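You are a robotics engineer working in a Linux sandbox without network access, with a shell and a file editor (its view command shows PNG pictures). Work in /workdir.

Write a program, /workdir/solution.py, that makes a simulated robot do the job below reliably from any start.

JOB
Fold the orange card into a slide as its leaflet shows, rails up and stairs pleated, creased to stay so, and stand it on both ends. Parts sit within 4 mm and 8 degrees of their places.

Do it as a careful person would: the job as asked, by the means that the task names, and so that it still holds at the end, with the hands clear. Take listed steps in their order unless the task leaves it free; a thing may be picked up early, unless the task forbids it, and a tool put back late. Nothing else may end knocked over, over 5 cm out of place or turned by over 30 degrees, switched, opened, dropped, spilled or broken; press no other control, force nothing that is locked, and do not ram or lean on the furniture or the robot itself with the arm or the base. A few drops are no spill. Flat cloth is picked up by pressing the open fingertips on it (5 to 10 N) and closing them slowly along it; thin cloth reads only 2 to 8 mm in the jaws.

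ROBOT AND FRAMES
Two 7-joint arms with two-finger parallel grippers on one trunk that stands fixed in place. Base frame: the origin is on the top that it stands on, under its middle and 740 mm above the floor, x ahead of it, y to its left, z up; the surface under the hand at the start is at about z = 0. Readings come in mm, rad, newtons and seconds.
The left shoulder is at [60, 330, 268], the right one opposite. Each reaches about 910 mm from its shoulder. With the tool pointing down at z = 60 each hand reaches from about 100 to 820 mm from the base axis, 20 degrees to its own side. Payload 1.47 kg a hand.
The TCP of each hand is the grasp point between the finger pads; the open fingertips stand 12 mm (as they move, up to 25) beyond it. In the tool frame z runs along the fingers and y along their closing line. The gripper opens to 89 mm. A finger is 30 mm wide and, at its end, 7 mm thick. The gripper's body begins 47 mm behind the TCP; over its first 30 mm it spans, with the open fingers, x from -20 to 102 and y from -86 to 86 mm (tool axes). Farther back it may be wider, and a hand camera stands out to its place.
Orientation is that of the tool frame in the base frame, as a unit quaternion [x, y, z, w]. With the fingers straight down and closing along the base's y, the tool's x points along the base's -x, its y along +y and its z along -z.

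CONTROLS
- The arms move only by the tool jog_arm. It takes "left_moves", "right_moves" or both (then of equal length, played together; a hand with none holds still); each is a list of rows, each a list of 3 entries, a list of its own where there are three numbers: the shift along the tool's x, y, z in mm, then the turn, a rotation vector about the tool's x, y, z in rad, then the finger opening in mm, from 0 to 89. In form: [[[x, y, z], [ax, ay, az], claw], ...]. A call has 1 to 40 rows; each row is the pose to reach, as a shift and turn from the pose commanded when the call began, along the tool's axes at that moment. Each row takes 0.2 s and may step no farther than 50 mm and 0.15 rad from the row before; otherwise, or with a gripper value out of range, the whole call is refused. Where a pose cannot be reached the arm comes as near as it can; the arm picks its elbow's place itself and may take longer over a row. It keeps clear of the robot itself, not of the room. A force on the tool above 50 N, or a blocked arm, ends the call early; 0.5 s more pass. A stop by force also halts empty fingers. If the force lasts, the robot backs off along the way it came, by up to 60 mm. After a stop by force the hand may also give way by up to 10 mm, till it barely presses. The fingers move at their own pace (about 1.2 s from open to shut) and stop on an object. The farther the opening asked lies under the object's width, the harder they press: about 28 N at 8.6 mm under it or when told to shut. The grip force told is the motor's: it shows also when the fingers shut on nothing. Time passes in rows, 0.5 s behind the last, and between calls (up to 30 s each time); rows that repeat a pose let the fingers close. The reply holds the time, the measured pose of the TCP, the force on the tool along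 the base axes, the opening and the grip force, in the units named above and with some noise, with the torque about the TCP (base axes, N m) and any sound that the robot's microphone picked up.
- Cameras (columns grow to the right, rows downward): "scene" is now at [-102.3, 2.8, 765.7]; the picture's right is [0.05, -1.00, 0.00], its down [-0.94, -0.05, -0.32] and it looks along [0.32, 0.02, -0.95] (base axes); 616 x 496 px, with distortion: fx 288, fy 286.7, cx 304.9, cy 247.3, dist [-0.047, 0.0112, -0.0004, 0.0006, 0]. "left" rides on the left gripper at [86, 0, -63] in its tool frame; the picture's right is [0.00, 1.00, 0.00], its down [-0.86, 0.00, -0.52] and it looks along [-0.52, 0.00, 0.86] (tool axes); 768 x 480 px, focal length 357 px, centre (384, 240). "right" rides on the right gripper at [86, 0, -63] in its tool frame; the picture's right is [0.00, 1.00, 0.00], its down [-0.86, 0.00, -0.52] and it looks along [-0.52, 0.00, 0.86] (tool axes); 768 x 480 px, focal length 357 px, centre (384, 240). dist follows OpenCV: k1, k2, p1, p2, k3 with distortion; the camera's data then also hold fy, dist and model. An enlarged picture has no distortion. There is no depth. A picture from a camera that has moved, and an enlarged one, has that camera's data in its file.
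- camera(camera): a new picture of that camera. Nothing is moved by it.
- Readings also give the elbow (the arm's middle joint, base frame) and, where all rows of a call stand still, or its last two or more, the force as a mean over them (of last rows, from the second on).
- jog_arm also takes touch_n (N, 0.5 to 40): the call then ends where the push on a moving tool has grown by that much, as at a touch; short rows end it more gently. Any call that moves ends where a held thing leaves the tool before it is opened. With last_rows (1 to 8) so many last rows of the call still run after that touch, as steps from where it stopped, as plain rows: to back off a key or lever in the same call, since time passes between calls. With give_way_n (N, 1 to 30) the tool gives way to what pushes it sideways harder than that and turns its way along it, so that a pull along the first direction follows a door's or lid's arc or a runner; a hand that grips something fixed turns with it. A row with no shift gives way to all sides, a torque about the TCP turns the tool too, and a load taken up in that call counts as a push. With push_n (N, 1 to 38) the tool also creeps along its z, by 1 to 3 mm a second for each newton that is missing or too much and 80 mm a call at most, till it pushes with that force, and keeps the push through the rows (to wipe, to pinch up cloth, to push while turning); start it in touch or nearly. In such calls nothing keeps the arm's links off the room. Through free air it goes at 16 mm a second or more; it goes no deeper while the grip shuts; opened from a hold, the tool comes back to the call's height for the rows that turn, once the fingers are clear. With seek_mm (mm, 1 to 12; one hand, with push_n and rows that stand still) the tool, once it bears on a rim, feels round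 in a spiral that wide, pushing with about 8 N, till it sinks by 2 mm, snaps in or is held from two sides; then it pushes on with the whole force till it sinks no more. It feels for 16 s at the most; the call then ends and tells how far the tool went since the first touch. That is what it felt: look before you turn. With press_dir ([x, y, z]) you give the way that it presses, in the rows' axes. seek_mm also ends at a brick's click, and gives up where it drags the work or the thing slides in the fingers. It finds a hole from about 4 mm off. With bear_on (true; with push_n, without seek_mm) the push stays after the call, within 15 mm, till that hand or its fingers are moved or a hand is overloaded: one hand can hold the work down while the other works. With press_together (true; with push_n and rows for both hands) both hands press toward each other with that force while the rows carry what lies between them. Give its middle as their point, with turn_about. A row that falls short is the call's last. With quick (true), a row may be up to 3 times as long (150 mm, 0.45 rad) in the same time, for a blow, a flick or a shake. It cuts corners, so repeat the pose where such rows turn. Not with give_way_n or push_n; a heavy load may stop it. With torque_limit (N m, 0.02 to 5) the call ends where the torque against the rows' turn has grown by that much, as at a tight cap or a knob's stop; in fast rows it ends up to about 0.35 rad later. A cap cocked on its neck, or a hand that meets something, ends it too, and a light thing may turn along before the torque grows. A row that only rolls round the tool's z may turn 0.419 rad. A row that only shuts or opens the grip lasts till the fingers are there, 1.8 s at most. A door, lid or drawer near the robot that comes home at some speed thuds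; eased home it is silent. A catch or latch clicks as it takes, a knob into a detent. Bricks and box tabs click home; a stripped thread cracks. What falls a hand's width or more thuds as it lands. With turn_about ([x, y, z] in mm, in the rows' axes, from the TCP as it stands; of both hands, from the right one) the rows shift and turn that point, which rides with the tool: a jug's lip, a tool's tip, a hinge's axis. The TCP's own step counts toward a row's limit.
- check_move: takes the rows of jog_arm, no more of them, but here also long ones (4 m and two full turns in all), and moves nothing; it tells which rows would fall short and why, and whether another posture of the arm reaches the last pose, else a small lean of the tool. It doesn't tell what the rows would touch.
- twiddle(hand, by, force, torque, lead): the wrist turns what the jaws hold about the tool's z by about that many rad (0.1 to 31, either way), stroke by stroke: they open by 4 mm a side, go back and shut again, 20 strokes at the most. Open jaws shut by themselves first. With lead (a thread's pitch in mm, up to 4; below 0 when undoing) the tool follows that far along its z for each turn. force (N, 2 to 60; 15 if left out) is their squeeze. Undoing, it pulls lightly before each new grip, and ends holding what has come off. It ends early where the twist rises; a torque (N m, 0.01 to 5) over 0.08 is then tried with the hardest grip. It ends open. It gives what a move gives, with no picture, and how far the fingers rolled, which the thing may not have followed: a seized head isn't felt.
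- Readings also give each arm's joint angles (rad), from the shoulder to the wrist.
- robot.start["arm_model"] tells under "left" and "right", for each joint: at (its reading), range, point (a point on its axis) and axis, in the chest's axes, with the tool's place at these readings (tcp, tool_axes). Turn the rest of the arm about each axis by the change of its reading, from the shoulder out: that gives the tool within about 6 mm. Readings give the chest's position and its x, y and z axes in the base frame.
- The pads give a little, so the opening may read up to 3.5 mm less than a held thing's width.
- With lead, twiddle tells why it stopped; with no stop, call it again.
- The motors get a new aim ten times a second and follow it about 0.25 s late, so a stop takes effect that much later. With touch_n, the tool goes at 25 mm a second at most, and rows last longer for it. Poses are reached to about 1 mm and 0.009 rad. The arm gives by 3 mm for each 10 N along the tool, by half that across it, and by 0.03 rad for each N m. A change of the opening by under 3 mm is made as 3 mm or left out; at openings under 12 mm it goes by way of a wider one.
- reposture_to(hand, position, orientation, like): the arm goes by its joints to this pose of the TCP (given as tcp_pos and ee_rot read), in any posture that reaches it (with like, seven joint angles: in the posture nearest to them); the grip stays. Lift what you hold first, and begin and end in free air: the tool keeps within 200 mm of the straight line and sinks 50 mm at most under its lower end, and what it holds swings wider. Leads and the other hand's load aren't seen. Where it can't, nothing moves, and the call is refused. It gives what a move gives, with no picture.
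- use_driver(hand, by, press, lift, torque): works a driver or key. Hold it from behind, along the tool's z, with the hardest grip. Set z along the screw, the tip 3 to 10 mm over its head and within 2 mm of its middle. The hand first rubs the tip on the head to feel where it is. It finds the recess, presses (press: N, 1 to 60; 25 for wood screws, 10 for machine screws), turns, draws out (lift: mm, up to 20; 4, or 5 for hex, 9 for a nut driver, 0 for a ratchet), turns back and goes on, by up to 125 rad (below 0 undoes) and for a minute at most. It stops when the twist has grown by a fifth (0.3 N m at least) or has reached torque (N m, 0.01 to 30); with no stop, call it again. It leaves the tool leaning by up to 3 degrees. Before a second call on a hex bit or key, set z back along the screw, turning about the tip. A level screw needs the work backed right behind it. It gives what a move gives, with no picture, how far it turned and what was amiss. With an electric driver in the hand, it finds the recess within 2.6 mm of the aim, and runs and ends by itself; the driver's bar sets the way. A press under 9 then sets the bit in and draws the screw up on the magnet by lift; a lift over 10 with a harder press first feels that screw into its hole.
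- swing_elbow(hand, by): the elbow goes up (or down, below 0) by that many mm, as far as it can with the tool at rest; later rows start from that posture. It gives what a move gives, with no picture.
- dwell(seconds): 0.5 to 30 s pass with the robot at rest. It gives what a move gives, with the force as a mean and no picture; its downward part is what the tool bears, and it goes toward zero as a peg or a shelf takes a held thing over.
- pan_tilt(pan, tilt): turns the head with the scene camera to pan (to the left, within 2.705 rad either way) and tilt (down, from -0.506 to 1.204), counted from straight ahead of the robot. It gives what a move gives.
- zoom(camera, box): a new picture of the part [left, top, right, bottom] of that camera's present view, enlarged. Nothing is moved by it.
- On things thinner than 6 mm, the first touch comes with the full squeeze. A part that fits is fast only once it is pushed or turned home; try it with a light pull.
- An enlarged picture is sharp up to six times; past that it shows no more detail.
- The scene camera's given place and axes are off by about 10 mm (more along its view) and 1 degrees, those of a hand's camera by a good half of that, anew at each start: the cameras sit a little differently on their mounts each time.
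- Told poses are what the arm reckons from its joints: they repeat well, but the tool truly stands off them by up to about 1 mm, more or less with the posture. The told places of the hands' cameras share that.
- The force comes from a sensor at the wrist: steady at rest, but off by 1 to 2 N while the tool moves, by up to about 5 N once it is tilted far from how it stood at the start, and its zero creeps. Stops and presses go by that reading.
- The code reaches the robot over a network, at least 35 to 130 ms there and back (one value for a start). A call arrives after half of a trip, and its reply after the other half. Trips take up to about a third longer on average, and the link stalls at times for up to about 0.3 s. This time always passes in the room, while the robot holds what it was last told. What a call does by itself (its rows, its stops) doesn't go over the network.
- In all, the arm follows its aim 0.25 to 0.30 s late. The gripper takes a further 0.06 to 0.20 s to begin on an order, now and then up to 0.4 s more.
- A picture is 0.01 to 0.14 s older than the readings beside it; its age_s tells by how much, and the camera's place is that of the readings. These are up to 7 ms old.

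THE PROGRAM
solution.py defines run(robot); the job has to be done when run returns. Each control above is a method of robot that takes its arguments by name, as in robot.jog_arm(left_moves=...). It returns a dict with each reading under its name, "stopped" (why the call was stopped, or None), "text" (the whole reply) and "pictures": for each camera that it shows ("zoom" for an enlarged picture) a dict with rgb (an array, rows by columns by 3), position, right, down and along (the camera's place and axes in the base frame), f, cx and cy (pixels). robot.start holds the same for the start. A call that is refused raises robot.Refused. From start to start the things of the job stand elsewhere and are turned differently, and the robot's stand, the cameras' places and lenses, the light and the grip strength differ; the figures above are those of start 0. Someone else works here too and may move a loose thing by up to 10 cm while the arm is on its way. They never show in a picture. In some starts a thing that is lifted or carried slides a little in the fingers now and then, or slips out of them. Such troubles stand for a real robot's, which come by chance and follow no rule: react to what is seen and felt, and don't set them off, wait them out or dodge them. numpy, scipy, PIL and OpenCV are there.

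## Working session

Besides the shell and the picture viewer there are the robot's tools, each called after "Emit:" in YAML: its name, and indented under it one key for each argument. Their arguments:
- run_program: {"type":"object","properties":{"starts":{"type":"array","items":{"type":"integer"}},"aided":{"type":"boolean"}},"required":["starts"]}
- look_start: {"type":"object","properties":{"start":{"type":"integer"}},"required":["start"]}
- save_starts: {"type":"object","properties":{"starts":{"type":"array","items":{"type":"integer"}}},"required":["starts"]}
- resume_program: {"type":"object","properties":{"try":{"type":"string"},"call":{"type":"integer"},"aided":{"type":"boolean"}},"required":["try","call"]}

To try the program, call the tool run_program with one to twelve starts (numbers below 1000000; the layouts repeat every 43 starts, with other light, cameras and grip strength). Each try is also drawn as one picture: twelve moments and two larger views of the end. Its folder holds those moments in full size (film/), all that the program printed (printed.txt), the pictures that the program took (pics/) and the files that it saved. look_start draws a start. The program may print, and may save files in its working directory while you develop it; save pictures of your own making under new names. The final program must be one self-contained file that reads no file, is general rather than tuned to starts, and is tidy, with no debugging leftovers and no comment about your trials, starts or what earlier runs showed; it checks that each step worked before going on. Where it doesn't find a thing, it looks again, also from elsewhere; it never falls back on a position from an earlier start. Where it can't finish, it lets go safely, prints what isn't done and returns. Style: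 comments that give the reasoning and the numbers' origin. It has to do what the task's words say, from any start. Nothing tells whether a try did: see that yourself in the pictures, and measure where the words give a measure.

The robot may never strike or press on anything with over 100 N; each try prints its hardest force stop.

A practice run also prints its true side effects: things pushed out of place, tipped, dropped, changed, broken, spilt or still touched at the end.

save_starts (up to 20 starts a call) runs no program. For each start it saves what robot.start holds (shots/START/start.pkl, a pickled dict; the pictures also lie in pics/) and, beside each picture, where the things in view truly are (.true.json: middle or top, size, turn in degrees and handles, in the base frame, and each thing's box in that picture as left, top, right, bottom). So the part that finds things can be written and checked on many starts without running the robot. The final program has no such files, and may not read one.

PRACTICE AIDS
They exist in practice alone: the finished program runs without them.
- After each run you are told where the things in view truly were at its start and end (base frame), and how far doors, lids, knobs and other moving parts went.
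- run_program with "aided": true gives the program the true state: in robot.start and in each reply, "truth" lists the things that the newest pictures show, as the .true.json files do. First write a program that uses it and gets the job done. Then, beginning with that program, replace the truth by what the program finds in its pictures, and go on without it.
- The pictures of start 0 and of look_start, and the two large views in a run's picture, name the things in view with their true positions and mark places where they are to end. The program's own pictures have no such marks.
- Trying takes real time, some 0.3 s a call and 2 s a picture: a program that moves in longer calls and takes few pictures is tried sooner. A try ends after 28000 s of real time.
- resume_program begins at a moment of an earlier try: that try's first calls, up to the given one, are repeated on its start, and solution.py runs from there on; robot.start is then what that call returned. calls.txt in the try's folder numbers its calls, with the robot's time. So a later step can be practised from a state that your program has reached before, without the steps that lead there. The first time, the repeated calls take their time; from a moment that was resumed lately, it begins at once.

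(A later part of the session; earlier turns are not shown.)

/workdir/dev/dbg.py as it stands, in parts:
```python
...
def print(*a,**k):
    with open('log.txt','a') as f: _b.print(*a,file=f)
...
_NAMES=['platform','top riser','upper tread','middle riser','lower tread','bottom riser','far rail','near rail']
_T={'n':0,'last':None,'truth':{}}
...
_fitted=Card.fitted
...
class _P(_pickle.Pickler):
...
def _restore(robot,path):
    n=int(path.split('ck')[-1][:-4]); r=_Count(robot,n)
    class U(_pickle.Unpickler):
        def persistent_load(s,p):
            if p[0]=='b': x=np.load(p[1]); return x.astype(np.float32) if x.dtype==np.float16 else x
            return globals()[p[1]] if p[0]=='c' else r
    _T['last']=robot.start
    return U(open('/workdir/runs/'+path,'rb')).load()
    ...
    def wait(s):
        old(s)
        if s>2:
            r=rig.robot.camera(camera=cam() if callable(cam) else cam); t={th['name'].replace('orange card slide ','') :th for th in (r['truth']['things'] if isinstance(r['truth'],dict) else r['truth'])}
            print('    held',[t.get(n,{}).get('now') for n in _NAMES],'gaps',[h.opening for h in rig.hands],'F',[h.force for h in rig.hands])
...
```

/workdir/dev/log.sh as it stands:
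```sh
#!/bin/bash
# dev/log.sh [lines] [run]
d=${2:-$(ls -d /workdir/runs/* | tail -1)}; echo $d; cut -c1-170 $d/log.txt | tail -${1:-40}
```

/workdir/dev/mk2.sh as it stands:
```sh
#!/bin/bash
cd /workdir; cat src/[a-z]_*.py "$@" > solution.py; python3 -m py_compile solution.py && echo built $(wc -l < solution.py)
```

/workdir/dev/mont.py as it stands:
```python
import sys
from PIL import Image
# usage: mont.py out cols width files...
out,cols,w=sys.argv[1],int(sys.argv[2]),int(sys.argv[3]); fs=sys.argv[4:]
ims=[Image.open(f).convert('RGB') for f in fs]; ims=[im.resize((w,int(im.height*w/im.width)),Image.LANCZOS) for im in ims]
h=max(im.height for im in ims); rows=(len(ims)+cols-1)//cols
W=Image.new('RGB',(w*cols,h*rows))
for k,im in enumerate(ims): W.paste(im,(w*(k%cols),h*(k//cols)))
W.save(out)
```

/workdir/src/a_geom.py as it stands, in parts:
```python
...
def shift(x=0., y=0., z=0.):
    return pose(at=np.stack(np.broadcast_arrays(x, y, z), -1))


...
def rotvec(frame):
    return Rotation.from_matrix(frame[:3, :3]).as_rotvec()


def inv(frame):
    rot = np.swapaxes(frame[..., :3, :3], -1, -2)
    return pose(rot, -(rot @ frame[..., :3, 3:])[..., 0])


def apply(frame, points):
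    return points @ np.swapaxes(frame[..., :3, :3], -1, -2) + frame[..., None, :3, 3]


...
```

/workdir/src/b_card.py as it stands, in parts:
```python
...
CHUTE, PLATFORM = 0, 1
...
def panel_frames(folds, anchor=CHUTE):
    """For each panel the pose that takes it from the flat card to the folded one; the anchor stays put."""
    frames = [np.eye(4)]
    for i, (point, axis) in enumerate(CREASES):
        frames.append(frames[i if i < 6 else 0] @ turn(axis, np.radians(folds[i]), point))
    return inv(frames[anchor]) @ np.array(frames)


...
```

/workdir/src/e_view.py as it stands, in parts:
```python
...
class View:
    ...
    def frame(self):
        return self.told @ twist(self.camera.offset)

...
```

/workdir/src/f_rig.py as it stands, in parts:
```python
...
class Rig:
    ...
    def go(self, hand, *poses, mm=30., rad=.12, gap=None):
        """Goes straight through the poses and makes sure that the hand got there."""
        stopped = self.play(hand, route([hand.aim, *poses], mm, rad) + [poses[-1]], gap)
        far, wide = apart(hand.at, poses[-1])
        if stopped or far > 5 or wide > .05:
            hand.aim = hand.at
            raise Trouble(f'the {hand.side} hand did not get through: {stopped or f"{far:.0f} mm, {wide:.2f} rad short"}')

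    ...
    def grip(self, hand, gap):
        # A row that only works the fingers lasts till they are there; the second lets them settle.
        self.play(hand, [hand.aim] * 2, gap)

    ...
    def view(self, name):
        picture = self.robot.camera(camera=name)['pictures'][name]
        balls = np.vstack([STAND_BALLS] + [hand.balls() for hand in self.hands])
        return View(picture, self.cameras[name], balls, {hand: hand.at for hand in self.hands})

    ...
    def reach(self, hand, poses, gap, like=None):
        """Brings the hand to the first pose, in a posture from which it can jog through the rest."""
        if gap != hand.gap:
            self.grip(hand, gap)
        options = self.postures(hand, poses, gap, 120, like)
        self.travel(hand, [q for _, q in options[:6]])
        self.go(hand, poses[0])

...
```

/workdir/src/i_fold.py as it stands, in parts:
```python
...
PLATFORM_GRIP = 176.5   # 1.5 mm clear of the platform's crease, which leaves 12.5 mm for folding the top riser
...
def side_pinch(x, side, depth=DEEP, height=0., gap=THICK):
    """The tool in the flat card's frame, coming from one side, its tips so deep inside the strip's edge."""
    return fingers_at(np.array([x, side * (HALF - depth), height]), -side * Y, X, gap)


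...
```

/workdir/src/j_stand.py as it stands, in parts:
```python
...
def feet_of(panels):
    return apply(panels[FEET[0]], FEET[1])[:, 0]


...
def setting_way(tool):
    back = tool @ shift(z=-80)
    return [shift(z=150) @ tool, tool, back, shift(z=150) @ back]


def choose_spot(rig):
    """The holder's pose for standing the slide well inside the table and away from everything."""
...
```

View /workdir/runs/050_start2/film.png

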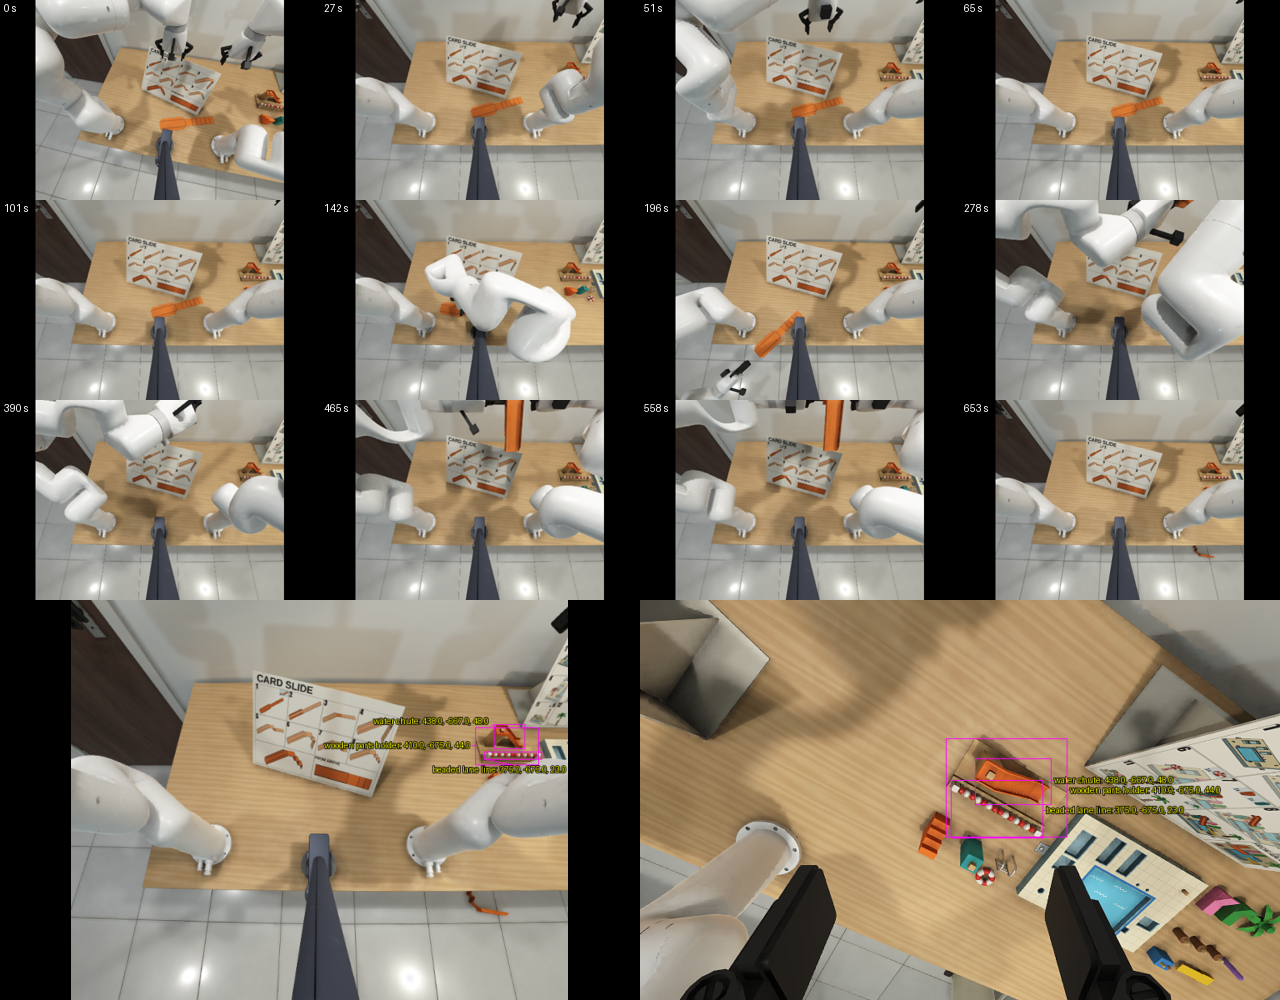

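```bash
cd /workdir; dev/log.sh 90 runs/050_start2
```

```text
runs/050_start2
> survey [] t0 call 0
> relocate [] t9 call 8
 fit1 t37 n3 match 0.97 moved [-0.4  9.7  0. ] [-0.  -0.   1.2] chute err [ 0.  -4.8 -0.1] end err [-3.3 -5.9 -0.1]
> study ['left'] t37 call 27
 fit2 t64 n1 match 0.99 moved [ 0.1  0.1 -0. ] [-0.  0. -0.] chute err [ 0.2 -4.9 -0.1] end err [-3.2 -6.  -0.1]
 fit3 t64 n1 match 0.98 moved [ 0.1  0.1 -0. ] [-0.  0.  0.] chute err [ 0.1 -4.9 -0.1] end err [-3.2 -6.  -0.1]
 fit4 t64 n5 match 0.96 moved [-4.8 -0.6  0. ] [0.  0.  0.7] chute err [-1.  -0.1 -0.1] end err [-1.5 -0.3 -0.1]
> study ['right'] t64 call 50
 fit5 t88 n1 match 0.99 moved [ 0.2  0.1 -0. ] [-0.  0.  0.] chute err [-0.9 -0.2 -0.1] end err [-1.3 -0.5 -0.1]
 fit6 t88 n1 match 0.99 moved [ 0.1  0.  -0. ] [-0.  0. -0.] chute err [-1.  -0.2 -0.1] end err [-1.5 -0.5 -0.2]
 fit7 t88 n5 match 0.97 moved [ 0.1  0.1 -0. ] [-0.   0.   0.1] chute err [-0.8 -0.1 -0.1] end err [-0.8 -0.2 -0.2]
  plan cpu 9
   stroke right 1 171 n 17 from [114.9  49.4] -73 to [154.1 248.7] -97 over -243
   stroke right -1 171 n 17 from [154.1 248.7] -97 to [-131.7  248.1] -37 over 29
> shove [] t88 call 72
 fit8 t120 n1 match 1.00 moved [-0.2 -0.9 -0.1] [-0. -0. -0.] chute err [-1.7 -0.1 -0.2] end err [-1.8 -0.2 -0.1]
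 fit9 t122 n1 match 0.99 moved [-0.6  0.9  0. ] [-0.  0. -0.] chute err [-1.   0.7 -0.2] end err [-1.1  0.6 -0.1]
 fit10 t141 n1 match 0.99 moved [-1.3  0.7 -0.1] [-0.  -0.  -0.1] chute err [-1.  -0.1  0.1] end err [-2.3 -0.3  0.9]
  plan cpu 0
   stroke right -1 171 n 15 from [153.7 250.3] -97 to [-127.4  228.1] -41 over 24
> shove [] t141 call 97
 fit11 t151 n1 match 1.00 moved [-0.6 -0.5  0.1] [0.  0.1 0.1] chute err [-1.2  0.5  0. ] end err [-1.9  0.3  0.5]
 fit12 t152 n1 match 1.00 moved [ 0.3 -0.4  0. ] [0. 0. 0.] chute err [-1.6  0.3  0.1] end err [-2.3  0.   0.5]
 fit13 t171 n1 match 1.00 moved [-2.2 12.9  0. ] [ 0.   0.  -4.3] chute err [-1.1  0.1 -0.2] end err [-0.9 -0.3 -0.8]
> take ['left', -1] t171 call 117
 fit14 t196 n1 match 1.00 moved [-0.2  0.7  0. ] [-0.   0.  -0.1] chute err [-0.7  0.7 -0.2] end err [-0.7  0.1 -0.8]
> __init__ [<<run_path>.Rig object at 0x7fd96865de80>] t205 call 137
 fit15 t251 n4 match 0.98 moved [1.4 1.5 0.7] [ 0.1  0.3 -0.2] chute err [ 0.1 -0.4 -0.3] end err [ 0.3 -0.7 -1.8]
[array([-1.3,  0.7,  2.5,  2.3, -2.1,  0.6, -0.4]), array([-0.9, -0.6,  0.3,  1.5,  0.9,  2. , -1. ])] [ 330. -110.  530.]
> start_rail [1] t251 call 167
> crease_rail [1] t288 call 180
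 fit16 t325 n2 match 0.98 moved [-0.2 -0.8 -0.1] [-0.1  0.   0.1] chute err [ 0.6 -0.7 -1.1] end err [-0.   0.2 -1.9]
     folds [-0.5 -0.2 -0.1 -0.  -0.  -0.  89.  -0.1] true [-0.5, -0.1, -0.0, 0.0, -0.0, -0.0, 88.9, 0.0]
> start_rail [-1] t325 call 194
> crease_rail [-1] t361 call 207
 fit17 t398 n2 match 0.98 moved [ 0.1 -0.2 -0.3] [-0.1 -0.   0.2] chute err [ 0.6  0.2 -1.1] end err [ 0.2 -0.6 -1. ]
     folds [-0.5 -0.1 -0.1 -0.  -0.1 -0.1 88.2 89.6] true [-0.5, -0.1, -0.0, -0.0, -0.0, -0.0, 88.8, 90.3]
> bend_platform [] t398 call 221
> __init__ [<<run_path>.Rig object at 0x7fd96865de80>] t433 call 230
 fit18 t454 n1 match 0.99 moved [-3.   0.2 -0. ] [-0.1  0.   1.8] chute err [-2.2  3.9 -1.6] end err [-2.9 10.4 -0.8]
     folds [-47.1  -0.3   0.   -0.2  -0.1  -0.1  88.2  89.6] true [-46.3, -0.3, -0.1, -0.0, -0.0, -0.0, 88.8, 90.3]
[array([-1.7,  0.6,  2.4,  2.2,  1.4,  0.8, -0.2]), array([-0.9, -0.7,  0.4,  2.4,  1.8,  2.2, -0.2])]
> pleat [1] t454 call 244
 fit19 t484 n1 match 1.00 moved [ 2.2 -0.2  0.5] [-0.4  0.2 -1.2] chute err [-0.7  2.  -1.1] end err [-0.3  1.1 -1.6]
     folds [-46.6 -83.2  -0.1  -0.1   0.2   0.3  88.2  89.6] true [-46.3, -84.0, 0.3, -0.1, -0.0, -0.0, 88.8, 90.3]
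> pleat [2] t484 call 253
 fit20 t515 n1 match 0.99 moved [ 0.3 -1.1  0.5] [0.1 0.2 0.1] chute err [-0.2  1.2 -1.2] end err [ 0.5  1.2 -1.9]
     folds [-46.8 -83.7  89.   -0.1   0.3   0.3  88.2  89.6] true [-46.3, -84.2, 89.1, 0.4, -0.0, -0.0, 88.8, 90.3]
> pleat [3] t515 call 262
 fit21 t545 n1 match 1.00 moved [ 0.1 -0.5  0.2] [0.  0.1 0.1] chute err [-0.1  1.1 -1.3] end err [ 0.5  1.2 -2. ]
     folds [-46.9 -83.1  85.4 -83.3   0.1   0.2  88.2  89.6] true [-46.3, -84.0, 86.0, -83.7, -0.1, -0.0, 88.8, 90.3]
> pleat [4] t545 call 271
 fit22 t579 n1 match 1.00 moved [-0.2  0.1  0. ] [-0.1  0.  -0. ] chute err [-0.3  1.1 -1.3] end err [ 0.9  0.8 -2.5]
     folds [-46.9 -85.   88.6 -83.5  91.6   0.3  88.2  89.6] true [-46.3, -86.5, 90.3, -84.5, 92.0, -0.1, 88.8, 90.3]
> pleat [5] t579 call 281
 fit23 t614 n1 match 1.00 moved [-0.4  0.1  0.1] [-0.  0.  0.] chute err [-0.4  1.1 -1.2] end err [ 0.6  0.2 -2.1]
     folds [-47.  -85.3  89.6 -83.5  91.1 -83.   88.2  89.6] true [-46.3, -86.3, 90.4, -84.5, 92.2, -83.5, 88.8, 90.3]
> stand [] t619 call 294
 fit24 t642 n1 match 0.09 moved [ -5.4 -23.5   7.5] [-3.8  2.6  5.2] chute err [48.2  3.4 25.3] end err [137.5  -6.8  -7.5]
     folds [-36.4 -89.   88.2 -84.2  91.1 -83.   88.2  89.6] true [-33.8, -80.6, 89.5, -81.3, 91.8, -82.9, 88.8, 90.2]
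Traceback (most recent call last):
  File "solution.py", line 1589, in run
    stand(rig); print('DONE',_T['last']['time_s'])
  File "solution.py", line 1452, in stand
    raise Trouble('the slide does not stand on both ends')
<run_path>.Trouble: the slide does not stand on both ends
```

```bash
cd /workdir && for s in 0 1 2 3; do grep -A3 '> stand' runs/050_start$s/log.txt | cut -c1-200; f=$(ls runs/050_start$s/fit*.jpg | tail -1); echo $f; F="$F $f"; done; python3 dev/mont.py /tmp/m.png 2 640 $F; tail -22 runs/050_start2/calls.txt | cut -c1-220
```

```text
> stand [] t627 call 303
 fit25 t650 n1 match 0.01 moved [-0.4 -1.1  2.3] [-0.2  0.6  0.2] chute err [61.5 -3.6 23. ] end err [146.3 -37.8  49.2]
     folds [-46.  -85.2  87.7 -83.6  89.4 -84.   88.6  88.8] true [-37.5, -82.7, 87.3, -82.7, 90.6, -83.4, 87.2, 89.1]
Traceback (most recent call last):
runs/050_start0/fit25.jpg
> stand [] t723 call 349
 fit28 t745 n1 match 0.14 moved [ -8.7 -17.4 -12.3] [-4.6  0.7  3.1] chute err [51.  -2.9  4.8] end err [116.3 -37.2 -18.3]
     folds [-36.5 -89.2  88.4 -84.9  90.9 -82.   91.   88.5] true [-38.5, -81.4, 90.0, -81.9, 91.8, -83.2, 90.1, 90.1]
Traceback (most recent call last):
runs/050_start1/fit28.jpg
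> stand [] t619 call 294
 fit24 t642 n1 match 0.09 moved [ -5.4 -23.5   7.5] [-3.8  2.6  5.2] chute err [48.2  3.4 25.3] end err [137.5  -6.8  -7.5]
     folds [-36.4 -89.   88.2 -84.2  91.1 -83.   88.2  89.6] true [-33.8, -80.6, 89.5, -81.3, 91.8, -82.9, 88.8, 90.2]
Traceback (most recent call last):
runs/050_start2/fit24.jpg
> stand [] t631 call 307
 fit25 t655 n1 match 0.08 moved [-4.6 -5.8  0. ] [-2.9  2.4  1.1] chute err [51.2 15.9 17.3] end err [122.4   3.1  -6.1]
     folds [-35.  -84.8  91.7 -83.7  91.3 -82.6  89.2  89.1] true [-38.2, -81.3, 89.1, -81.9, 92.4, -83.2, 89.0, 91.5]
Traceback (most recent call last):
runs/050_start3/fit25.jpg
294 619.3 s reposture_to
295 621.0 s reposture_to
296 622.2 s reposture_to
297 623.6 s reposture_to
298 624.9 s reposture_to
299 626.1 s reposture_to
300 628.0 s reposture_to
301 629.8 s jog_arm
302 632.4 s jog_arm
303 634.6 s jog_arm
304 636.0 s jog_arm
305 639.6 s jog_arm
306 641.6 s jog_arm
307 641.6 s camera
308 643.5 s jog_arm
309 645.1 s reposture_to
310 646.4 s reposture_to
311 647.9 s reposture_to
312 649.2 s reposture_to
313 650.6 s reposture_to
314 652.2 s reposture_to
315 653.4 s reposture_to
```

View /tmp/m.png

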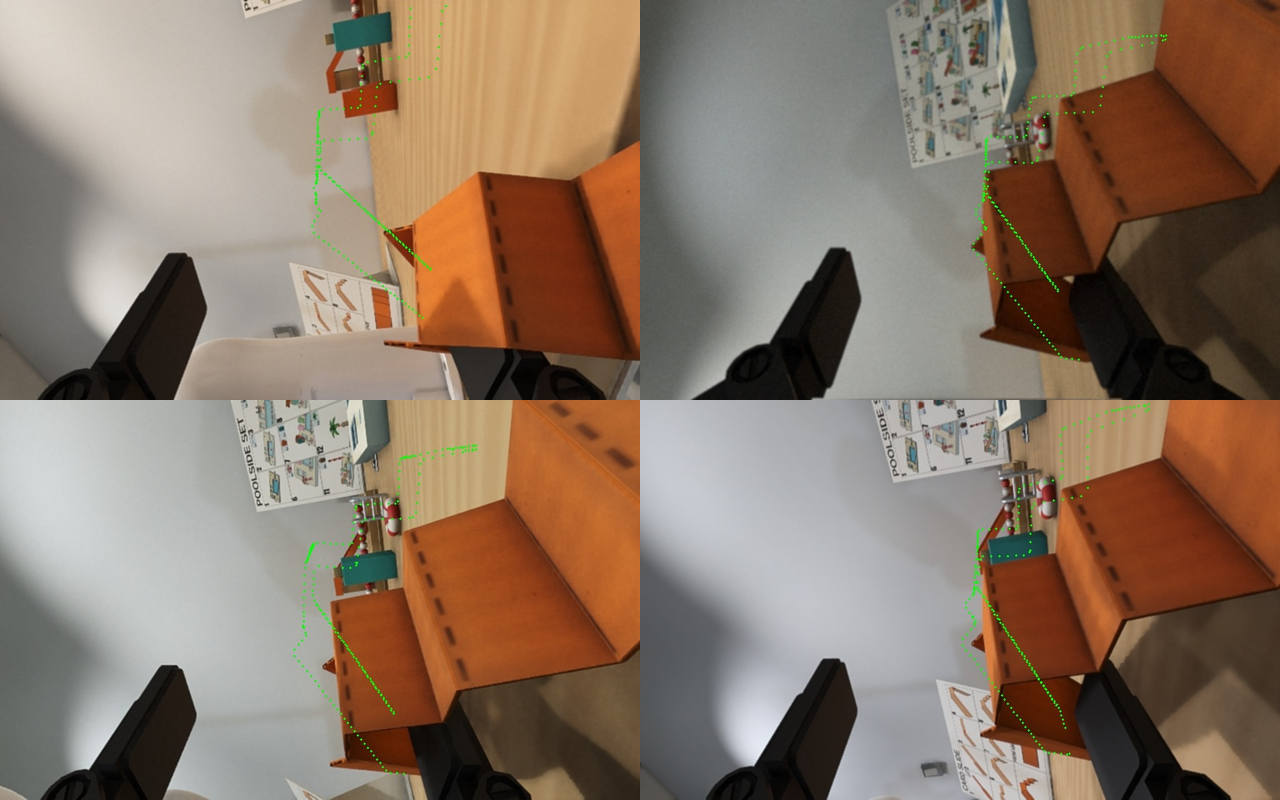

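```bash
cd /workdir && ls runs/050_start2/*.pkl | tr '\n' ' '; cat > dev/r4.py <<'E'
def _tr(rig,cam,tag):
    r=rig.robot.camera(camera=cam); t={th['name'].replace('orange card slide ','') :th for th in (r['truth']['things'] if isinstance(r['truth'],dict) else r['truth'])}
    h=rig.card.holder or rig.hands[1]
    print(tag,'t%.0f'%r['time_s'],[t.get(n,{}).get('now') for n in _NAMES[:6]],'plat',t.get('platform',{}).get('centre'),'br',t.get('bottom riser',{}).get('centre'),'ch',t.get('orange card slide',{}).get('centre'),'tcp',h.at[:3,3],h.opening)
    return r
@_guard
def run(robot):
    rig,=_restore(robot,'050_start2/ck294.pkl'); hand=rig.card.holder
    above, tool, back, away = setting_way(choose_spot(rig))
    rig.reach(hand, [above, tool, back, away], 0)
    print('model plat',apply(tool@rig.card.frame,np.array([[182.,0,0]])),'feet',feet_of(tool@rig.card.frame@panel_frames(rig.card.folds,PLATFORM)))
    rig.go(hand, shift(z=15) @ tool, mm=15); _tr(rig,hand.side,15)
    for z in (8,4,2,0,-2,-4):
        rig.go(hand, shift(z=z) @ tool, mm=1); _tr(rig,hand.side,z)
    for g in (12,18,24,30,36,44):
        rig.grip(hand,g); _tr(rig,hand.side,'gap%d'%g)
    rig.go(hand, shift(z=-4)@back, mm=6); _tr(rig,hand.side,'back')
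    for k in range(4):
        rig.wait(10); _tr(rig,hand.side,'wait')
E
dev/mk2.sh dev/dbg.py dev/r4.py
```

```text
runs/050_start2/ck0.pkl runs/050_start2/ck117.pkl runs/050_start2/ck137.pkl runs/050_start2/ck167.pkl runs/050_start2/ck180.pkl runs/050_start2/ck194.pkl runs/050_start2/ck207.pkl runs/050_start2/ck221.pkl runs/050_start2/ck230.pkl runs/050_start2/ck244.pkl runs/050_start2/ck253.pkl runs/050_start2/ck262.pkl runs/050_start2/ck27.pkl runs/050_start2/ck271.pkl runs/050_start2/ck281.pkl runs/050_start2/ck294.pkl runs/050_start2/ck50.pkl runs/050_start2/ck72.pkl runs/050_start2/ck8.pkl runs/050_start2/ck97.pkl built 1600
```

Emit:
resume_program:
  try: "050_start2"
  call: 294
  aided: true

```text
start 2: the program ran to its end; ended at 633 s after 9 calls; force stops 0; side effects: card slide is still touched; card slide platform is still touched; picture: runs/051_start2/film.png
truly, at the start (base frame, mm): orange card slide middle [139.0, -27.0, 1.0], turned -73.0 degrees; slide leaflet middle [375.0, 1.0, 133.0], turned -107.0 degrees; orange card slide bottom riser middle [212.0, -266.0, 1.0], turned to -0.0 degrees (shut -94.0, open 0.0); orange card slide lower tread middle [204.0, -240.0, 1.0], turned to -0.0 degrees (shut 94.0, open 0.0); orange card slide middle riser middle [196.0, -213.0, 1.0], turned to -0.0 degrees (shut -94.0, open 0.0); orange card slide far rail middle [170.0, -19.0, 1.0], turned to 0.0 degrees (shut 92.0, open 0.0); orange card slide upper tread middle [188.0, -186.0, 1.0], turned to -0.0 degrees (shut 94.0, open 0.0); orange card slide top riser middle [179.0, -159.0, 1.0], turned to -0.0 degrees (shut -94.0, open 0.0); orange card slide platform middle [169.0, -125.0, 1.0], turned to -0.0 degrees (shut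 -42.0, open 0.0); orange card slide near rail middle [108.0, -38.0, 1.0], turned to 0.0 degrees (shut 92.0, open 0.0)
truly, at the end (base frame, mm): orange card slide middle [102.0, -638.0, 101.0], turned -101.0 degrees; orange card slide platform middle [82.0, -737.0, 106.0], turned to -16.8 degrees (shut -42.0, open 0.0); orange card slide top riser middle [78.0, -757.0, 88.0], turned to -82.4 degrees (shut -94.0, open 0.0); orange card slide upper tread middle [76.0, -771.0, 74.0], turned to 89.7 degrees (shut 94.0, open 0.0); orange card slide middle riser middle [73.0, -785.0, 59.0], turned to -83.1 degrees (shut -94.0, open 0.0); orange card slide near rail middle [78.0, -633.0, 110.0], turned to 90.3 degrees (shut 92.0, open 0.0); orange card slide lower tread middle [70.0, -800.0, 46.0], turned to 92.0 degrees (shut 94.0, open 0.0); orange card slide bottom riser middle [67.0, -816.0, 34.0], turned to -83.3 degrees (shut -94.0, open 0.0); striped lifebuoy middle [225.0, -745.0, 7.0], turned -90.0 degrees; slide tower middle [275.0, -680.0, 41.0], turned -90.0 degrees; tower staircase middle [275.0, -600.0, 35.0], turned -90.0 degrees; beaded lane line middle [375.0, -675.0, 23.0], turned -90.0 degrees; wooden parts holder middle [410.0, -675.0, 44.0], turned -90.0 degrees; water chute middle [438.0, -667.0, 48.0], turned -90.0 degrees
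truly, parts that move: orange card slide bottom riser turns from -94 (shut) to 0 (open) degrees: -0 at the start, -140 to 1.5 on the way, -83.3 at the end; orange card slide lower tread turns from 94 (shut) to 0 (open) degrees: -0 at the start, -0.2 to 155.8 on the way, 92 at the end; orange card slide middle riser turns from -94 (shut) to 0 (open) degrees: -0 at the start, -140 to 2 on the way, -83.1 at the end; orange card slide far rail turns from 92 (shut) to 0 (open) degrees: 0 at the start, 0 to 148.8 on the way, 88.8 at the end; orange card slide upper tread turns from 94 (shut) to 0 (open) degrees: -0 at the start, -0.8 to 156.3 on the way, 89.7 at the end; orange card slide top riser turns from -94 (shut) to 0 (open) degrees: -0 at the start, -140 to -0 on the way, -82.4 at the end; orange card slide platform turns from -42 (shut) to 0 (open) degrees: -0 at the start, -76.7 to 0.1 on the way, -16.8 at the end; orange card slide near rail turns from 92 (shut) to 0 (open) degrees: 0 at the start, -0.6 to 151.3 on the way, 90.3 at the end
FAILED KeyError('time_s')
```

```bash
cd /workdir && cat $(ls -d runs/* | tail -1)/log.txt | cut -c1-220
```

```text
model plat [[  84.6 -733.2   90.3]] feet [[ 112.3 -585.     0. ]
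 [  70.3 -810.3    0. ]]
Traceback (most recent call last):
  File "solution.py", line 1593, in run
    rig.go(hand, shift(z=15) @ tool, mm=15); _tr(rig,hand.side,15)
  File "solution.py", line 1585, in _tr
    print(tag,'t%.0f'%r['time_s'],[t.get(n,{}).get('now') for n in _NAMES[:6]],'plat',t.get('platform',{}).get('centre'),'br',t.get('bottom riser',{}).get('centre'),'ch',t.get('orange card slide',{}).get('centre'),'tcp',
KeyError: 'time_s'
```

View /workdir/runs/051_start2/film.png

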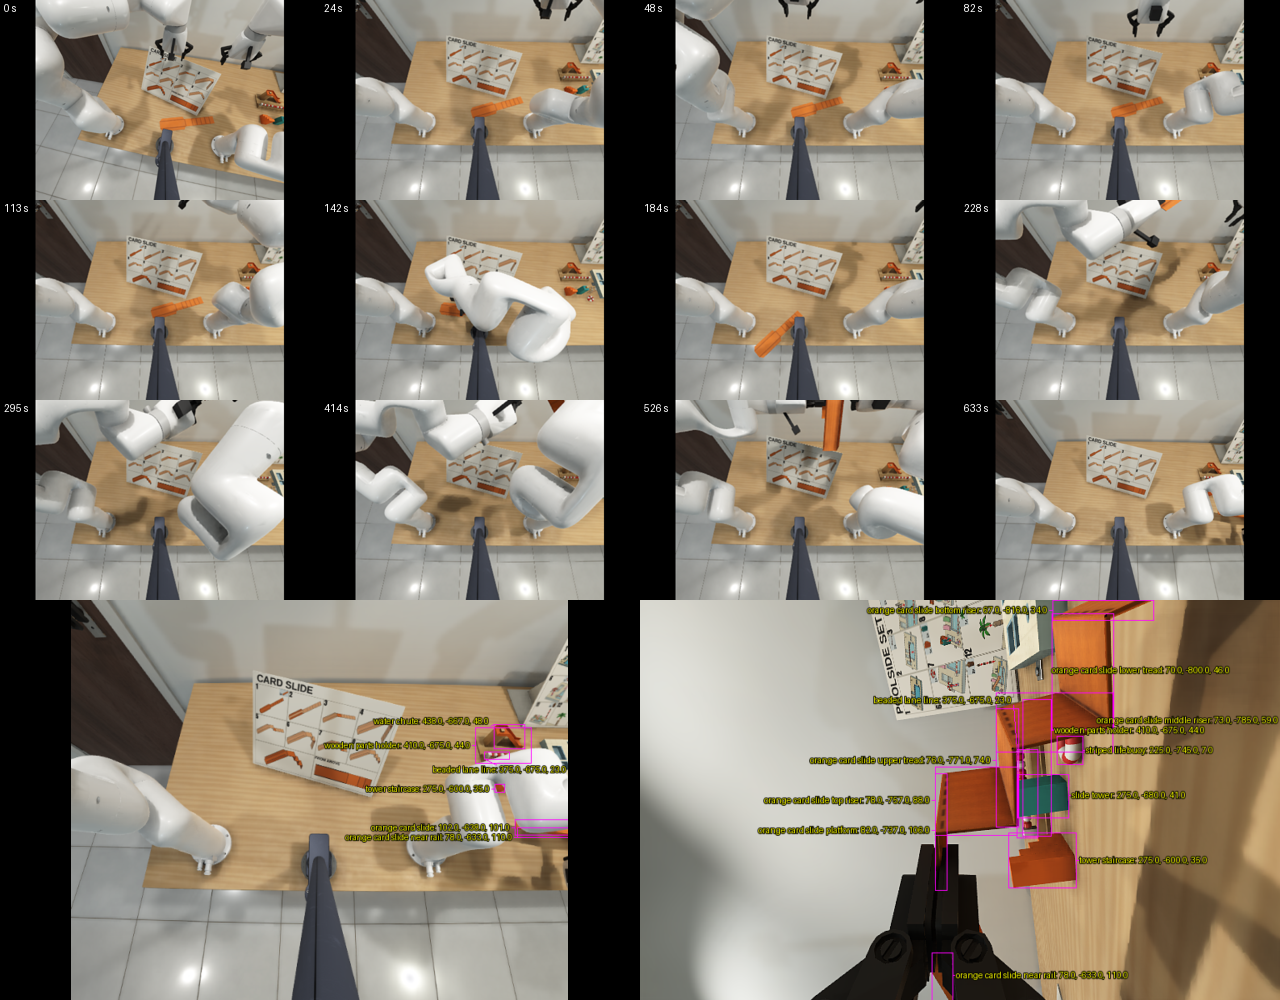

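```bash
cd /workdir && cat > dev/tr.py <<'E'
def _tr(rig,cam,tag):
    r=rig.robot.camera(camera=cam); t={th['name'].replace('orange card slide ','') :th for th in (r['truth']['things'] if isinstance(r['truth'],dict) else r['truth'])}
    h=rig.card.holder or rig.hands[1]
    loc=lambda n: apply(inv(h.at@rig.card.frame) if rig.card.holder else np.eye(4),np.array([t[n]['centre']],float))[0] if n in t else None
    print(tag,'t%.0f'%_T['last']['time_s'],[t.get(n,{}).get('now') for n in _NAMES[:6]],'plat',loc('platform'),'tr',loc('top riser'),'br',loc('bottom riser'),'tcp',h.at[:3,3],h.opening)
    return r
E
cat > dev/r4.py <<'E'
@_guard
def run(robot):
    rig,=_restore(robot,'050_start2/ck294.pkl'); hand=rig.card.holder
    _tr(rig,hand.side,'start'); print(rig.card.frame, inv(side_pinch(PLATFORM_GRIP,-hand.sign)))
    old=rig.repose
    def repose(h,q): old(h,q); _tr(rig,hand.side,'q%s up%.1f'%(q,(h.at@rig.card.frame)[2,2]))
    rig.repose=repose
    above, tool, back, away = setting_way(choose_spot(rig))
    rig.reach(hand, [above, tool, back, away], 0)
    _tr(rig,hand.side,'above')
    rig.go(hand, shift(z=60) @ tool, mm=15); _tr(rig,hand.side,60)
    rig.go(hand, shift(z=15) @ tool, mm=15); _tr(rig,hand.side,15)
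E
dev/mk2.sh dev/dbg.py dev/tr.py dev/r4.py
```

```text
built 1599
```

Emit:
resume_program:
  try: "050_start2"
  call: 294
  aided: true

```text
start 2: the program ran to its end; ended at 636 s after 19 calls; force stops 0; side effects: card slide is still touched; card slide platform is still touched; picture: runs/052_start2/film.png
truly, at the start (base frame, mm): orange card slide middle [139.0, -27.0, 1.0], turned -73.0 degrees; slide leaflet middle [375.0, 1.0, 133.0], turned -107.0 degrees; orange card slide bottom riser middle [212.0, -266.0, 1.0], turned to -0.0 degrees (shut -94.0, open 0.0); orange card slide lower tread middle [204.0, -240.0, 1.0], turned to -0.0 degrees (shut 94.0, open 0.0); orange card slide middle riser middle [196.0, -213.0, 1.0], turned to -0.0 degrees (shut -94.0, open 0.0); orange card slide far rail middle [170.0, -19.0, 1.0], turned to 0.0 degrees (shut 92.0, open 0.0); orange card slide upper tread middle [188.0, -186.0, 1.0], turned to -0.0 degrees (shut 94.0, open 0.0); orange card slide top riser middle [179.0, -159.0, 1.0], turned to -0.0 degrees (shut -94.0, open 0.0); orange card slide platform middle [169.0, -125.0, 1.0], turned to -0.0 degrees (shut -42.0, open 0.0); orange card slide near rail middle [108.0, -38.0, 1.0], turned to 0.0 degrees (shut 92.0, open 0.0)
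truly, at the end (base frame, mm): orange card slide middle [102.0, -637.0, 100.0], turned -101.0 degrees; orange card slide platform middle [83.0, -737.0, 106.0], turned to -17.7 degrees (shut -42.0, open 0.0); orange card slide top riser middle [79.0, -757.0, 88.0], turned to -82.3 degrees (shut -94.0, open 0.0); orange card slide upper tread middle [76.0, -770.0, 73.0], turned to 89.8 degrees (shut 94.0, open 0.0); orange card slide middle riser middle [74.0, -785.0, 58.0], turned to -83.1 degrees (shut -94.0, open 0.0); orange card slide near rail middle [78.0, -633.0, 108.0], turned to 90.3 degrees (shut 92.0, open 0.0); orange card slide lower tread middle [71.0, -800.0, 46.0], turned to 92.0 degrees (shut 94.0, open 0.0); orange card slide bottom riser middle [68.0, -816.0, 34.0], turned to -83.3 degrees (shut -94.0, open 0.0); striped lifebuoy middle [225.0, -745.0, 7.0], turned -90.0 degrees; slide tower middle [275.0, -680.0, 41.0], turned -90.0 degrees; wire ladder middle [283.0, -755.0, 24.0], turned -90.0 degrees; tower staircase middle [275.0, -600.0, 35.0], turned -90.0 degrees; beaded lane line middle [375.0, -675.0, 23.0], turned -90.0 degrees; wooden parts holder middle [410.0, -675.0, 44.0], turned -90.0 degrees; water chute middle [438.0, -667.0, 48.0], turned -90.0 degrees
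truly, parts that move: orange card slide bottom riser turns from -94 (shut) to 0 (open) degrees: -0 at the start, -83.5 to -0 on the way, -83.3 at the end; orange card slide lower tread turns from 94 (shut) to 0 (open) degrees: -0 at the start, -0 to 92.2 on the way, 92 at the end; orange card slide middle riser turns from -94 (shut) to 0 (open) degrees: -0 at the start, -84.5 to -0 on the way, -83.1 at the end; orange card slide far rail turns from 92 (shut) to 0 (open) degrees: 0 at the start, 0 to 88.8 on the way, 88.8 at the end; orange card slide upper tread turns from 94 (shut) to 0 (open) degrees: -0 at the start, -0 to 90.4 on the way, 89.8 at the end; orange card slide top riser turns from -94 (shut) to 0 (open) degrees: -0 at the start, -86.3 to -0 on the way, -82.3 at the end; orange card slide platform turns from -42 (shut) to 0 (open) degrees: -0 at the start, -46.3 to -0 on the way, -17.7 at the end; orange card slide near rail turns from 92 (shut) to 0 (open) degrees: 0 at the start, 0 to 90.3 on the way, 90.3 at the end
```

```bash
cd /workdir && cat $(ls -d runs/* | tail -1)/log.txt | cut -c1-240
```

```text
start t619 [-46.3, -86.3, 90.4, -84.5, 92.2, -83.5] plat [182.2  -0.6   1.4] tr [205.4  -0.8 -12.3] br [270.8  -0.4 -58.7] tcp [ 356.2 -133.8  540.1] 2.1
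[[   1.    -0.     0.  -177.4]
 [   0.     0.    -1.    -1.2]
 [   0.     1.     0.    33. ]
 [   0.     0.     0.     1. ]] [[   1.     0.     0.  -176.5]
 [   0.     0.     1.    -0. ]
 [  -0.    -1.    -0.    34.5]
 [   0.     0.     0.     1. ]]
q[-1.  -0.5  0.   2.3  1.7  2.2 -0.2] up1.0 t622 [-46.3, -86.1, 90.2, -84.5, 92.1, -83.5] plat [182.8  -0.4   1. ] tr [205.5  -1.  -12.2] br [271.9  -0.7 -58.8] tcp [ 358.2 -317.   589.5] 2.1
q[-1.1 -0.4 -0.3  2.2  1.6  2.3 -0.3] up1.0 t624 [-46.3, -86.1, 90.1, -84.5, 92.1, -83.5] plat [182.7  -0.8   1.9] tr [205.9  -0.7 -12.7] br [271.9  -0.1 -58.6] tcp [ 296.9 -491.8  583.8] 2.1
q[-1.3  0.1 -0.9  2.1  1.2  2.2 -0.3] up0.9 t625 [-38.3, -84.8, 90.1, -84.0, 92.1, -83.4] plat [184.1  -0.6   1.8] tr [207.   -1.3 -12.5] br [274.4  -1.1 -56.6] tcp [  94.7 -681.9  391.6] 2.1
q[-1.6  0.5 -1.4  2.1  0.9  2.2 -0.3] up0.5 t627 [-27.4, -82.6, 90.1, -83.2, 92.1, -83.3] plat [184.7  -1.4   1.3] tr [209.   -1.3 -12.6] br [278.   -1.  -54.8] tcp [-150.6 -572.1  240.4] 2.3
q[-1.5  0.5 -1.2  2.2  1.1  2.2 -0.6] up0.8 t629 [-25.0, -82.4, 90.0, -83.1, 92.0, -83.3] plat [184.6  -1.4   1.8] tr [208.7  -1.4 -11.7] br [278.1  -1.2 -53.9] tcp [ -60.5 -665.   234.3] 2.3
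q[-1.4  0.4 -1.   2.2  1.3  2.1 -0.9] up1.0 t630 [-19.9, -82.3, 89.8, -83.1, 92.0, -83.3] plat [185.1  -1.9   1.7] tr [209.3  -1.1 -12. ] br [278.4  -1.5 -53.8] tcp [  51.6 -722.8  242. ] 2.3
above t632 [-19.8, -82.3, 89.8, -83.1, 92.0, -83.3] plat [185.1  -0.9   1.5] tr [209.5  -1.  -12.1] br [278.5  -1.1 -53.9] tcp [  50.6 -721.6  242.2] 2.3
60 t634 [-18.2, -82.3, 89.8, -83.1, 92.0, -83.3] plat [186.   -1.5   1.3] tr [209.2  -0.8 -12.6] br [278.3  -1.  -54.4] tcp [  50.4 -721.9  151.6] 2.3
15 t636 [-17.7, -82.3, 89.8, -83.1, 92.0, -83.3] plat [185.8  -1.1   1.8] tr [209.2  -1.4 -12.1] br [278.3  -1.6 -53.9] tcp [  51.  -721.9  106.1] 2.3
```

```bash
cd /workdir && cat > dev/r4.py <<'E'
@_guard
def run(robot):
    rig,=_restore(robot,'050_start2/ck294.pkl'); hand=rig.card.holder
    def see(tag):
        _tr(rig,hand.side,tag)
        c=_fitted(rig.card,[rig.view(hand.side)],[3,3,.1,.001,.001,.03],3*(np.arange(8)<6),reach=10); s=inv(rig.card.frame)@c.frame
        print('      seat',apply(s,np.array([[176.5,0,0]]))[0]-[176.5,0,0],np.degrees(rotvec(s)),c.match)
    see('start'); home=hand.aim; q0=hand.q.copy()
    rig.go(hand,shift(y=-300)@home,mm=10); see('slow -y')
    rig.go(hand,home,mm=10); see('slow back')
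    rig.go(hand,shift(y=-300)@home,mm=45); see('fast -y'); q1=hand.q.copy()
    rig.go(hand,home,mm=45); see('fast back')
    rig.repose(hand,q1); see('repose'); rig.repose(hand,q0); see('repose back')
    rig.go(hand,shift(-100,-400,-150)@home,mm=10); see('slow down')
    rig.go(hand,shift(-100,-400,0)@home,mm=10); see('slow up')
    rig.go(hand,shift(-100,-400,-150)@home,mm=40); see('fast down')
E
dev/mk2.sh dev/dbg.py dev/tr.py dev/r4.py
```

```text
built 1603
```

Emit:
resume_program:
  try: "050_start2"
  call: 294
  aided: true

```text
start 2: the program ran to its end; ended at 659 s after 30 calls; force stops 0; side effects: card slide is still touched; card slide platform is still touched; picture: runs/053_start2/film.png
truly, at the start (base frame, mm): orange card slide middle [139.0, -27.0, 1.0], turned -73.0 degrees; slide leaflet middle [375.0, 1.0, 133.0], turned -107.0 degrees; orange card slide bottom riser middle [212.0, -266.0, 1.0], turned to -0.0 degrees (shut -94.0, open 0.0); orange card slide lower tread middle [204.0, -240.0, 1.0], turned to -0.0 degrees (shut 94.0, open 0.0); orange card slide middle riser middle [196.0, -213.0, 1.0], turned to -0.0 degrees (shut -94.0, open 0.0); orange card slide far rail middle [170.0, -19.0, 1.0], turned to 0.0 degrees (shut 92.0, open 0.0); orange card slide upper tread middle [188.0, -186.0, 1.0], turned to -0.0 degrees (shut 94.0, open 0.0); orange card slide top riser middle [179.0, -159.0, 1.0], turned to -0.0 degrees (shut -94.0, open 0.0); orange card slide platform middle [169.0, -125.0, 1.0], turned to -0.0 degrees (shut -42.0, open 0.0); orange card slide near rail middle [108.0, -38.0, 1.0], turned to 0.0 degrees (shut 92.0, open 0.0)
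truly, at the end (base frame, mm): orange card slide middle [170.0, -502.0, 354.0], turned 1.0 degrees; orange card slide platform middle [263.0, -500.0, 391.0], turned to -26.9 degrees (shut -42.0, open 0.0); orange card slide top riser middle [286.0, -500.0, 377.0], turned to -84.9 degrees (shut -94.0, open 0.0); orange card slide upper tread middle [301.0, -500.0, 364.0], turned to 89.5 degrees (shut 94.0, open 0.0); orange card slide middle riser middle [318.0, -499.0, 351.0], turned to -84.0 degrees (shut -94.0, open 0.0); orange card slide lower tread middle [334.0, -499.0, 341.0], turned to 92.0 degrees (shut 94.0, open 0.0); orange card slide far rail middle [166.0, -478.0, 362.0], turned to 88.9 degrees (shut 92.0, open 0.0); orange card slide bottom riser middle [352.0, -499.0, 330.0], turned to -83.4 degrees (shut -94.0, open 0.0); tower staircase middle [275.0, -600.0, 35.0], turned -90.0 degrees; slide tower middle [275.0, -680.0, 41.0], turned -90.0 degrees; water chute middle [438.0, -667.0, 48.0], turned -90.0 degrees; beaded lane line middle [375.0, -675.0, 23.0], turned -90.0 degrees; wooden parts holder middle [410.0, -675.0, 44.0], turned -90.0 degrees; wire ladder middle [283.0, -755.0, 24.0], turned -90.0 degrees
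truly, parts that move: orange card slide bottom riser turns from -94 (shut) to 0 (open) degrees: -0 at the start, -83.5 to -0 on the way, -83.4 at the end; orange card slide lower tread turns from 94 (shut) to 0 (open) degrees: -0 at the start, -0 to 92.2 on the way, 92 at the end; orange card slide middle riser turns from -94 (shut) to 0 (open) degrees: -0 at the start, -84.5 to -0 on the way, -84 at the end; orange card slide far rail turns from 92 (shut) to 0 (open) degrees: 0 at the start, 0 to 88.9 on the way, 88.9 at the end; orange card slide upper tread turns from 94 (shut) to 0 (open) degrees: -0 at the start, -0 to 90.4 on the way, 89.5 at the end; orange card slide top riser turns from -94 (shut) to 0 (open) degrees: -0 at the start, -86.3 to -0 on the way, -84.9 at the end; orange card slide platform turns from -42 (shut) to 0 (open) degrees: -0 at the start, -46.3 to -0 on the way, -26.9 at the end; orange card slide near rail turns from 92 (shut) to 0 (open) degrees: 0 at the start, 0 to 90.3 on the way, 90.2 at the end
```

```bash
cd /workdir && cat $(ls -d runs/* | tail -1)/log.txt | cut -c1-240
```

```text
start t619 [-46.3, -86.3, 90.4, -84.5, 92.2, -83.5] plat [182.2  -0.6   1.4] tr [205.4  -0.8 -12.3] br [270.8  -0.4 -58.7] tcp [ 356.2 -133.8  540.1] 2.1
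      seat [0.3 0.1 0. ] [-0. -0.  0.] 1.0
slow -y t626 [-46.3, -86.0, 90.3, -84.4, 92.1, -83.5] plat [182.3  -1.2   0.9] tr [205.4  -0.5 -13. ] br [271.7  -1.1 -58.5] tcp [ 356.1 -434.2  539.6] 2.1
      seat [0.7 0.3 0. ] [-0. -0. -0.] 0.9924812030075187
slow back t633 [-46.3, -86.0, 90.2, -84.4, 92.1, -83.5] plat [182.8  -0.6   1.7] tr [206.   -0.8 -12.1] br [271.4  -0.4 -58.4] tcp [ 356.6 -133.8  539.9] 2.1
      seat [ 0.5 -0.1  0. ] [ 0. -0.  0.] 1.0
fast -y t636 [-46.3, -85.5, 90.0, -84.2, 92.1, -83.4] plat [182.2  -0.7   0.6] tr [206.3  -1.  -13.3] br [272.6  -0.6 -58.8] tcp [ 356.2 -434.7  539.9] 2.1
      seat [0.8 0.1 0. ] [-0.  -0.   0.1] 0.9922480620155039
fast back t639 [-46.3, -85.4, 89.8, -84.2, 92.0, -83.4] plat [183.3  -0.5   0.8] tr [206.5  -0.8 -13. ] br [272.9  -0.5 -58.3] tcp [ 357.1 -134.9  540.7] 2.1
      seat [ 0.9  0.3 -0. ] [-0.   0.   0.1] 1.0
repose t641 [-45.8, -85.0, 89.7, -84.1, 92.0, -83.4] plat [183.2  -0.8   1.6] tr [206.3  -0.1 -12.3] br [273.6   0.1 -57.8] tcp [ 356.2 -435.6  539.8] 2.1
      seat [1.2 0.6 0. ] [-0.  -0.   0.1] 0.9848484848484849
repose back t643 [-38.4, -84.9, 89.5, -84.0, 92.0, -83.4] plat [183.8  -0.9   2. ] tr [206.9  -0.1 -11.8] br [273.3   0.4 -58.2] tcp [ 356.7 -133.6  539.7] 2.1
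      seat [1.5 0.4 0. ] [-0.   0.   0.3] 1.0
slow down t653 [-39.2, -84.9, 89.5, -84.0, 92.0, -83.4] plat [184.2  -0.1   1. ] tr [207.3  -0.3 -12.8] br [273.7  -0.1 -58.4] tcp [ 256.3 -535.4  390.6] 2.1
      seat [1.8 0.5 0. ] [-0.   0.   0.2] 0.9834710743801653
slow up t657 [-35.8, -84.9, 89.5, -84.0, 92.0, -83.4] plat [184.   -0.4   1.1] tr [207.1   0.4 -12.7] br [273.4  -0.4 -58.3] tcp [ 256.5 -535.1  540.5] 2.1
      seat [ 2.2 -0.3  0. ] [-0.   0.   0.5] 1.0
fast down t659 [-26.9, -84.9, 89.5, -84.0, 92.0, -83.4] plat [184.1  -0.9   1.6] tr [207.2  -1.1 -12.3] br [273.5  -0.7 -58.8] tcp [ 256.4 -534.6  390.1] 2.1
      seat [ 2.2 -0.4  0. ] [-0.  -0.   0.3] 0.5736434108527132
```

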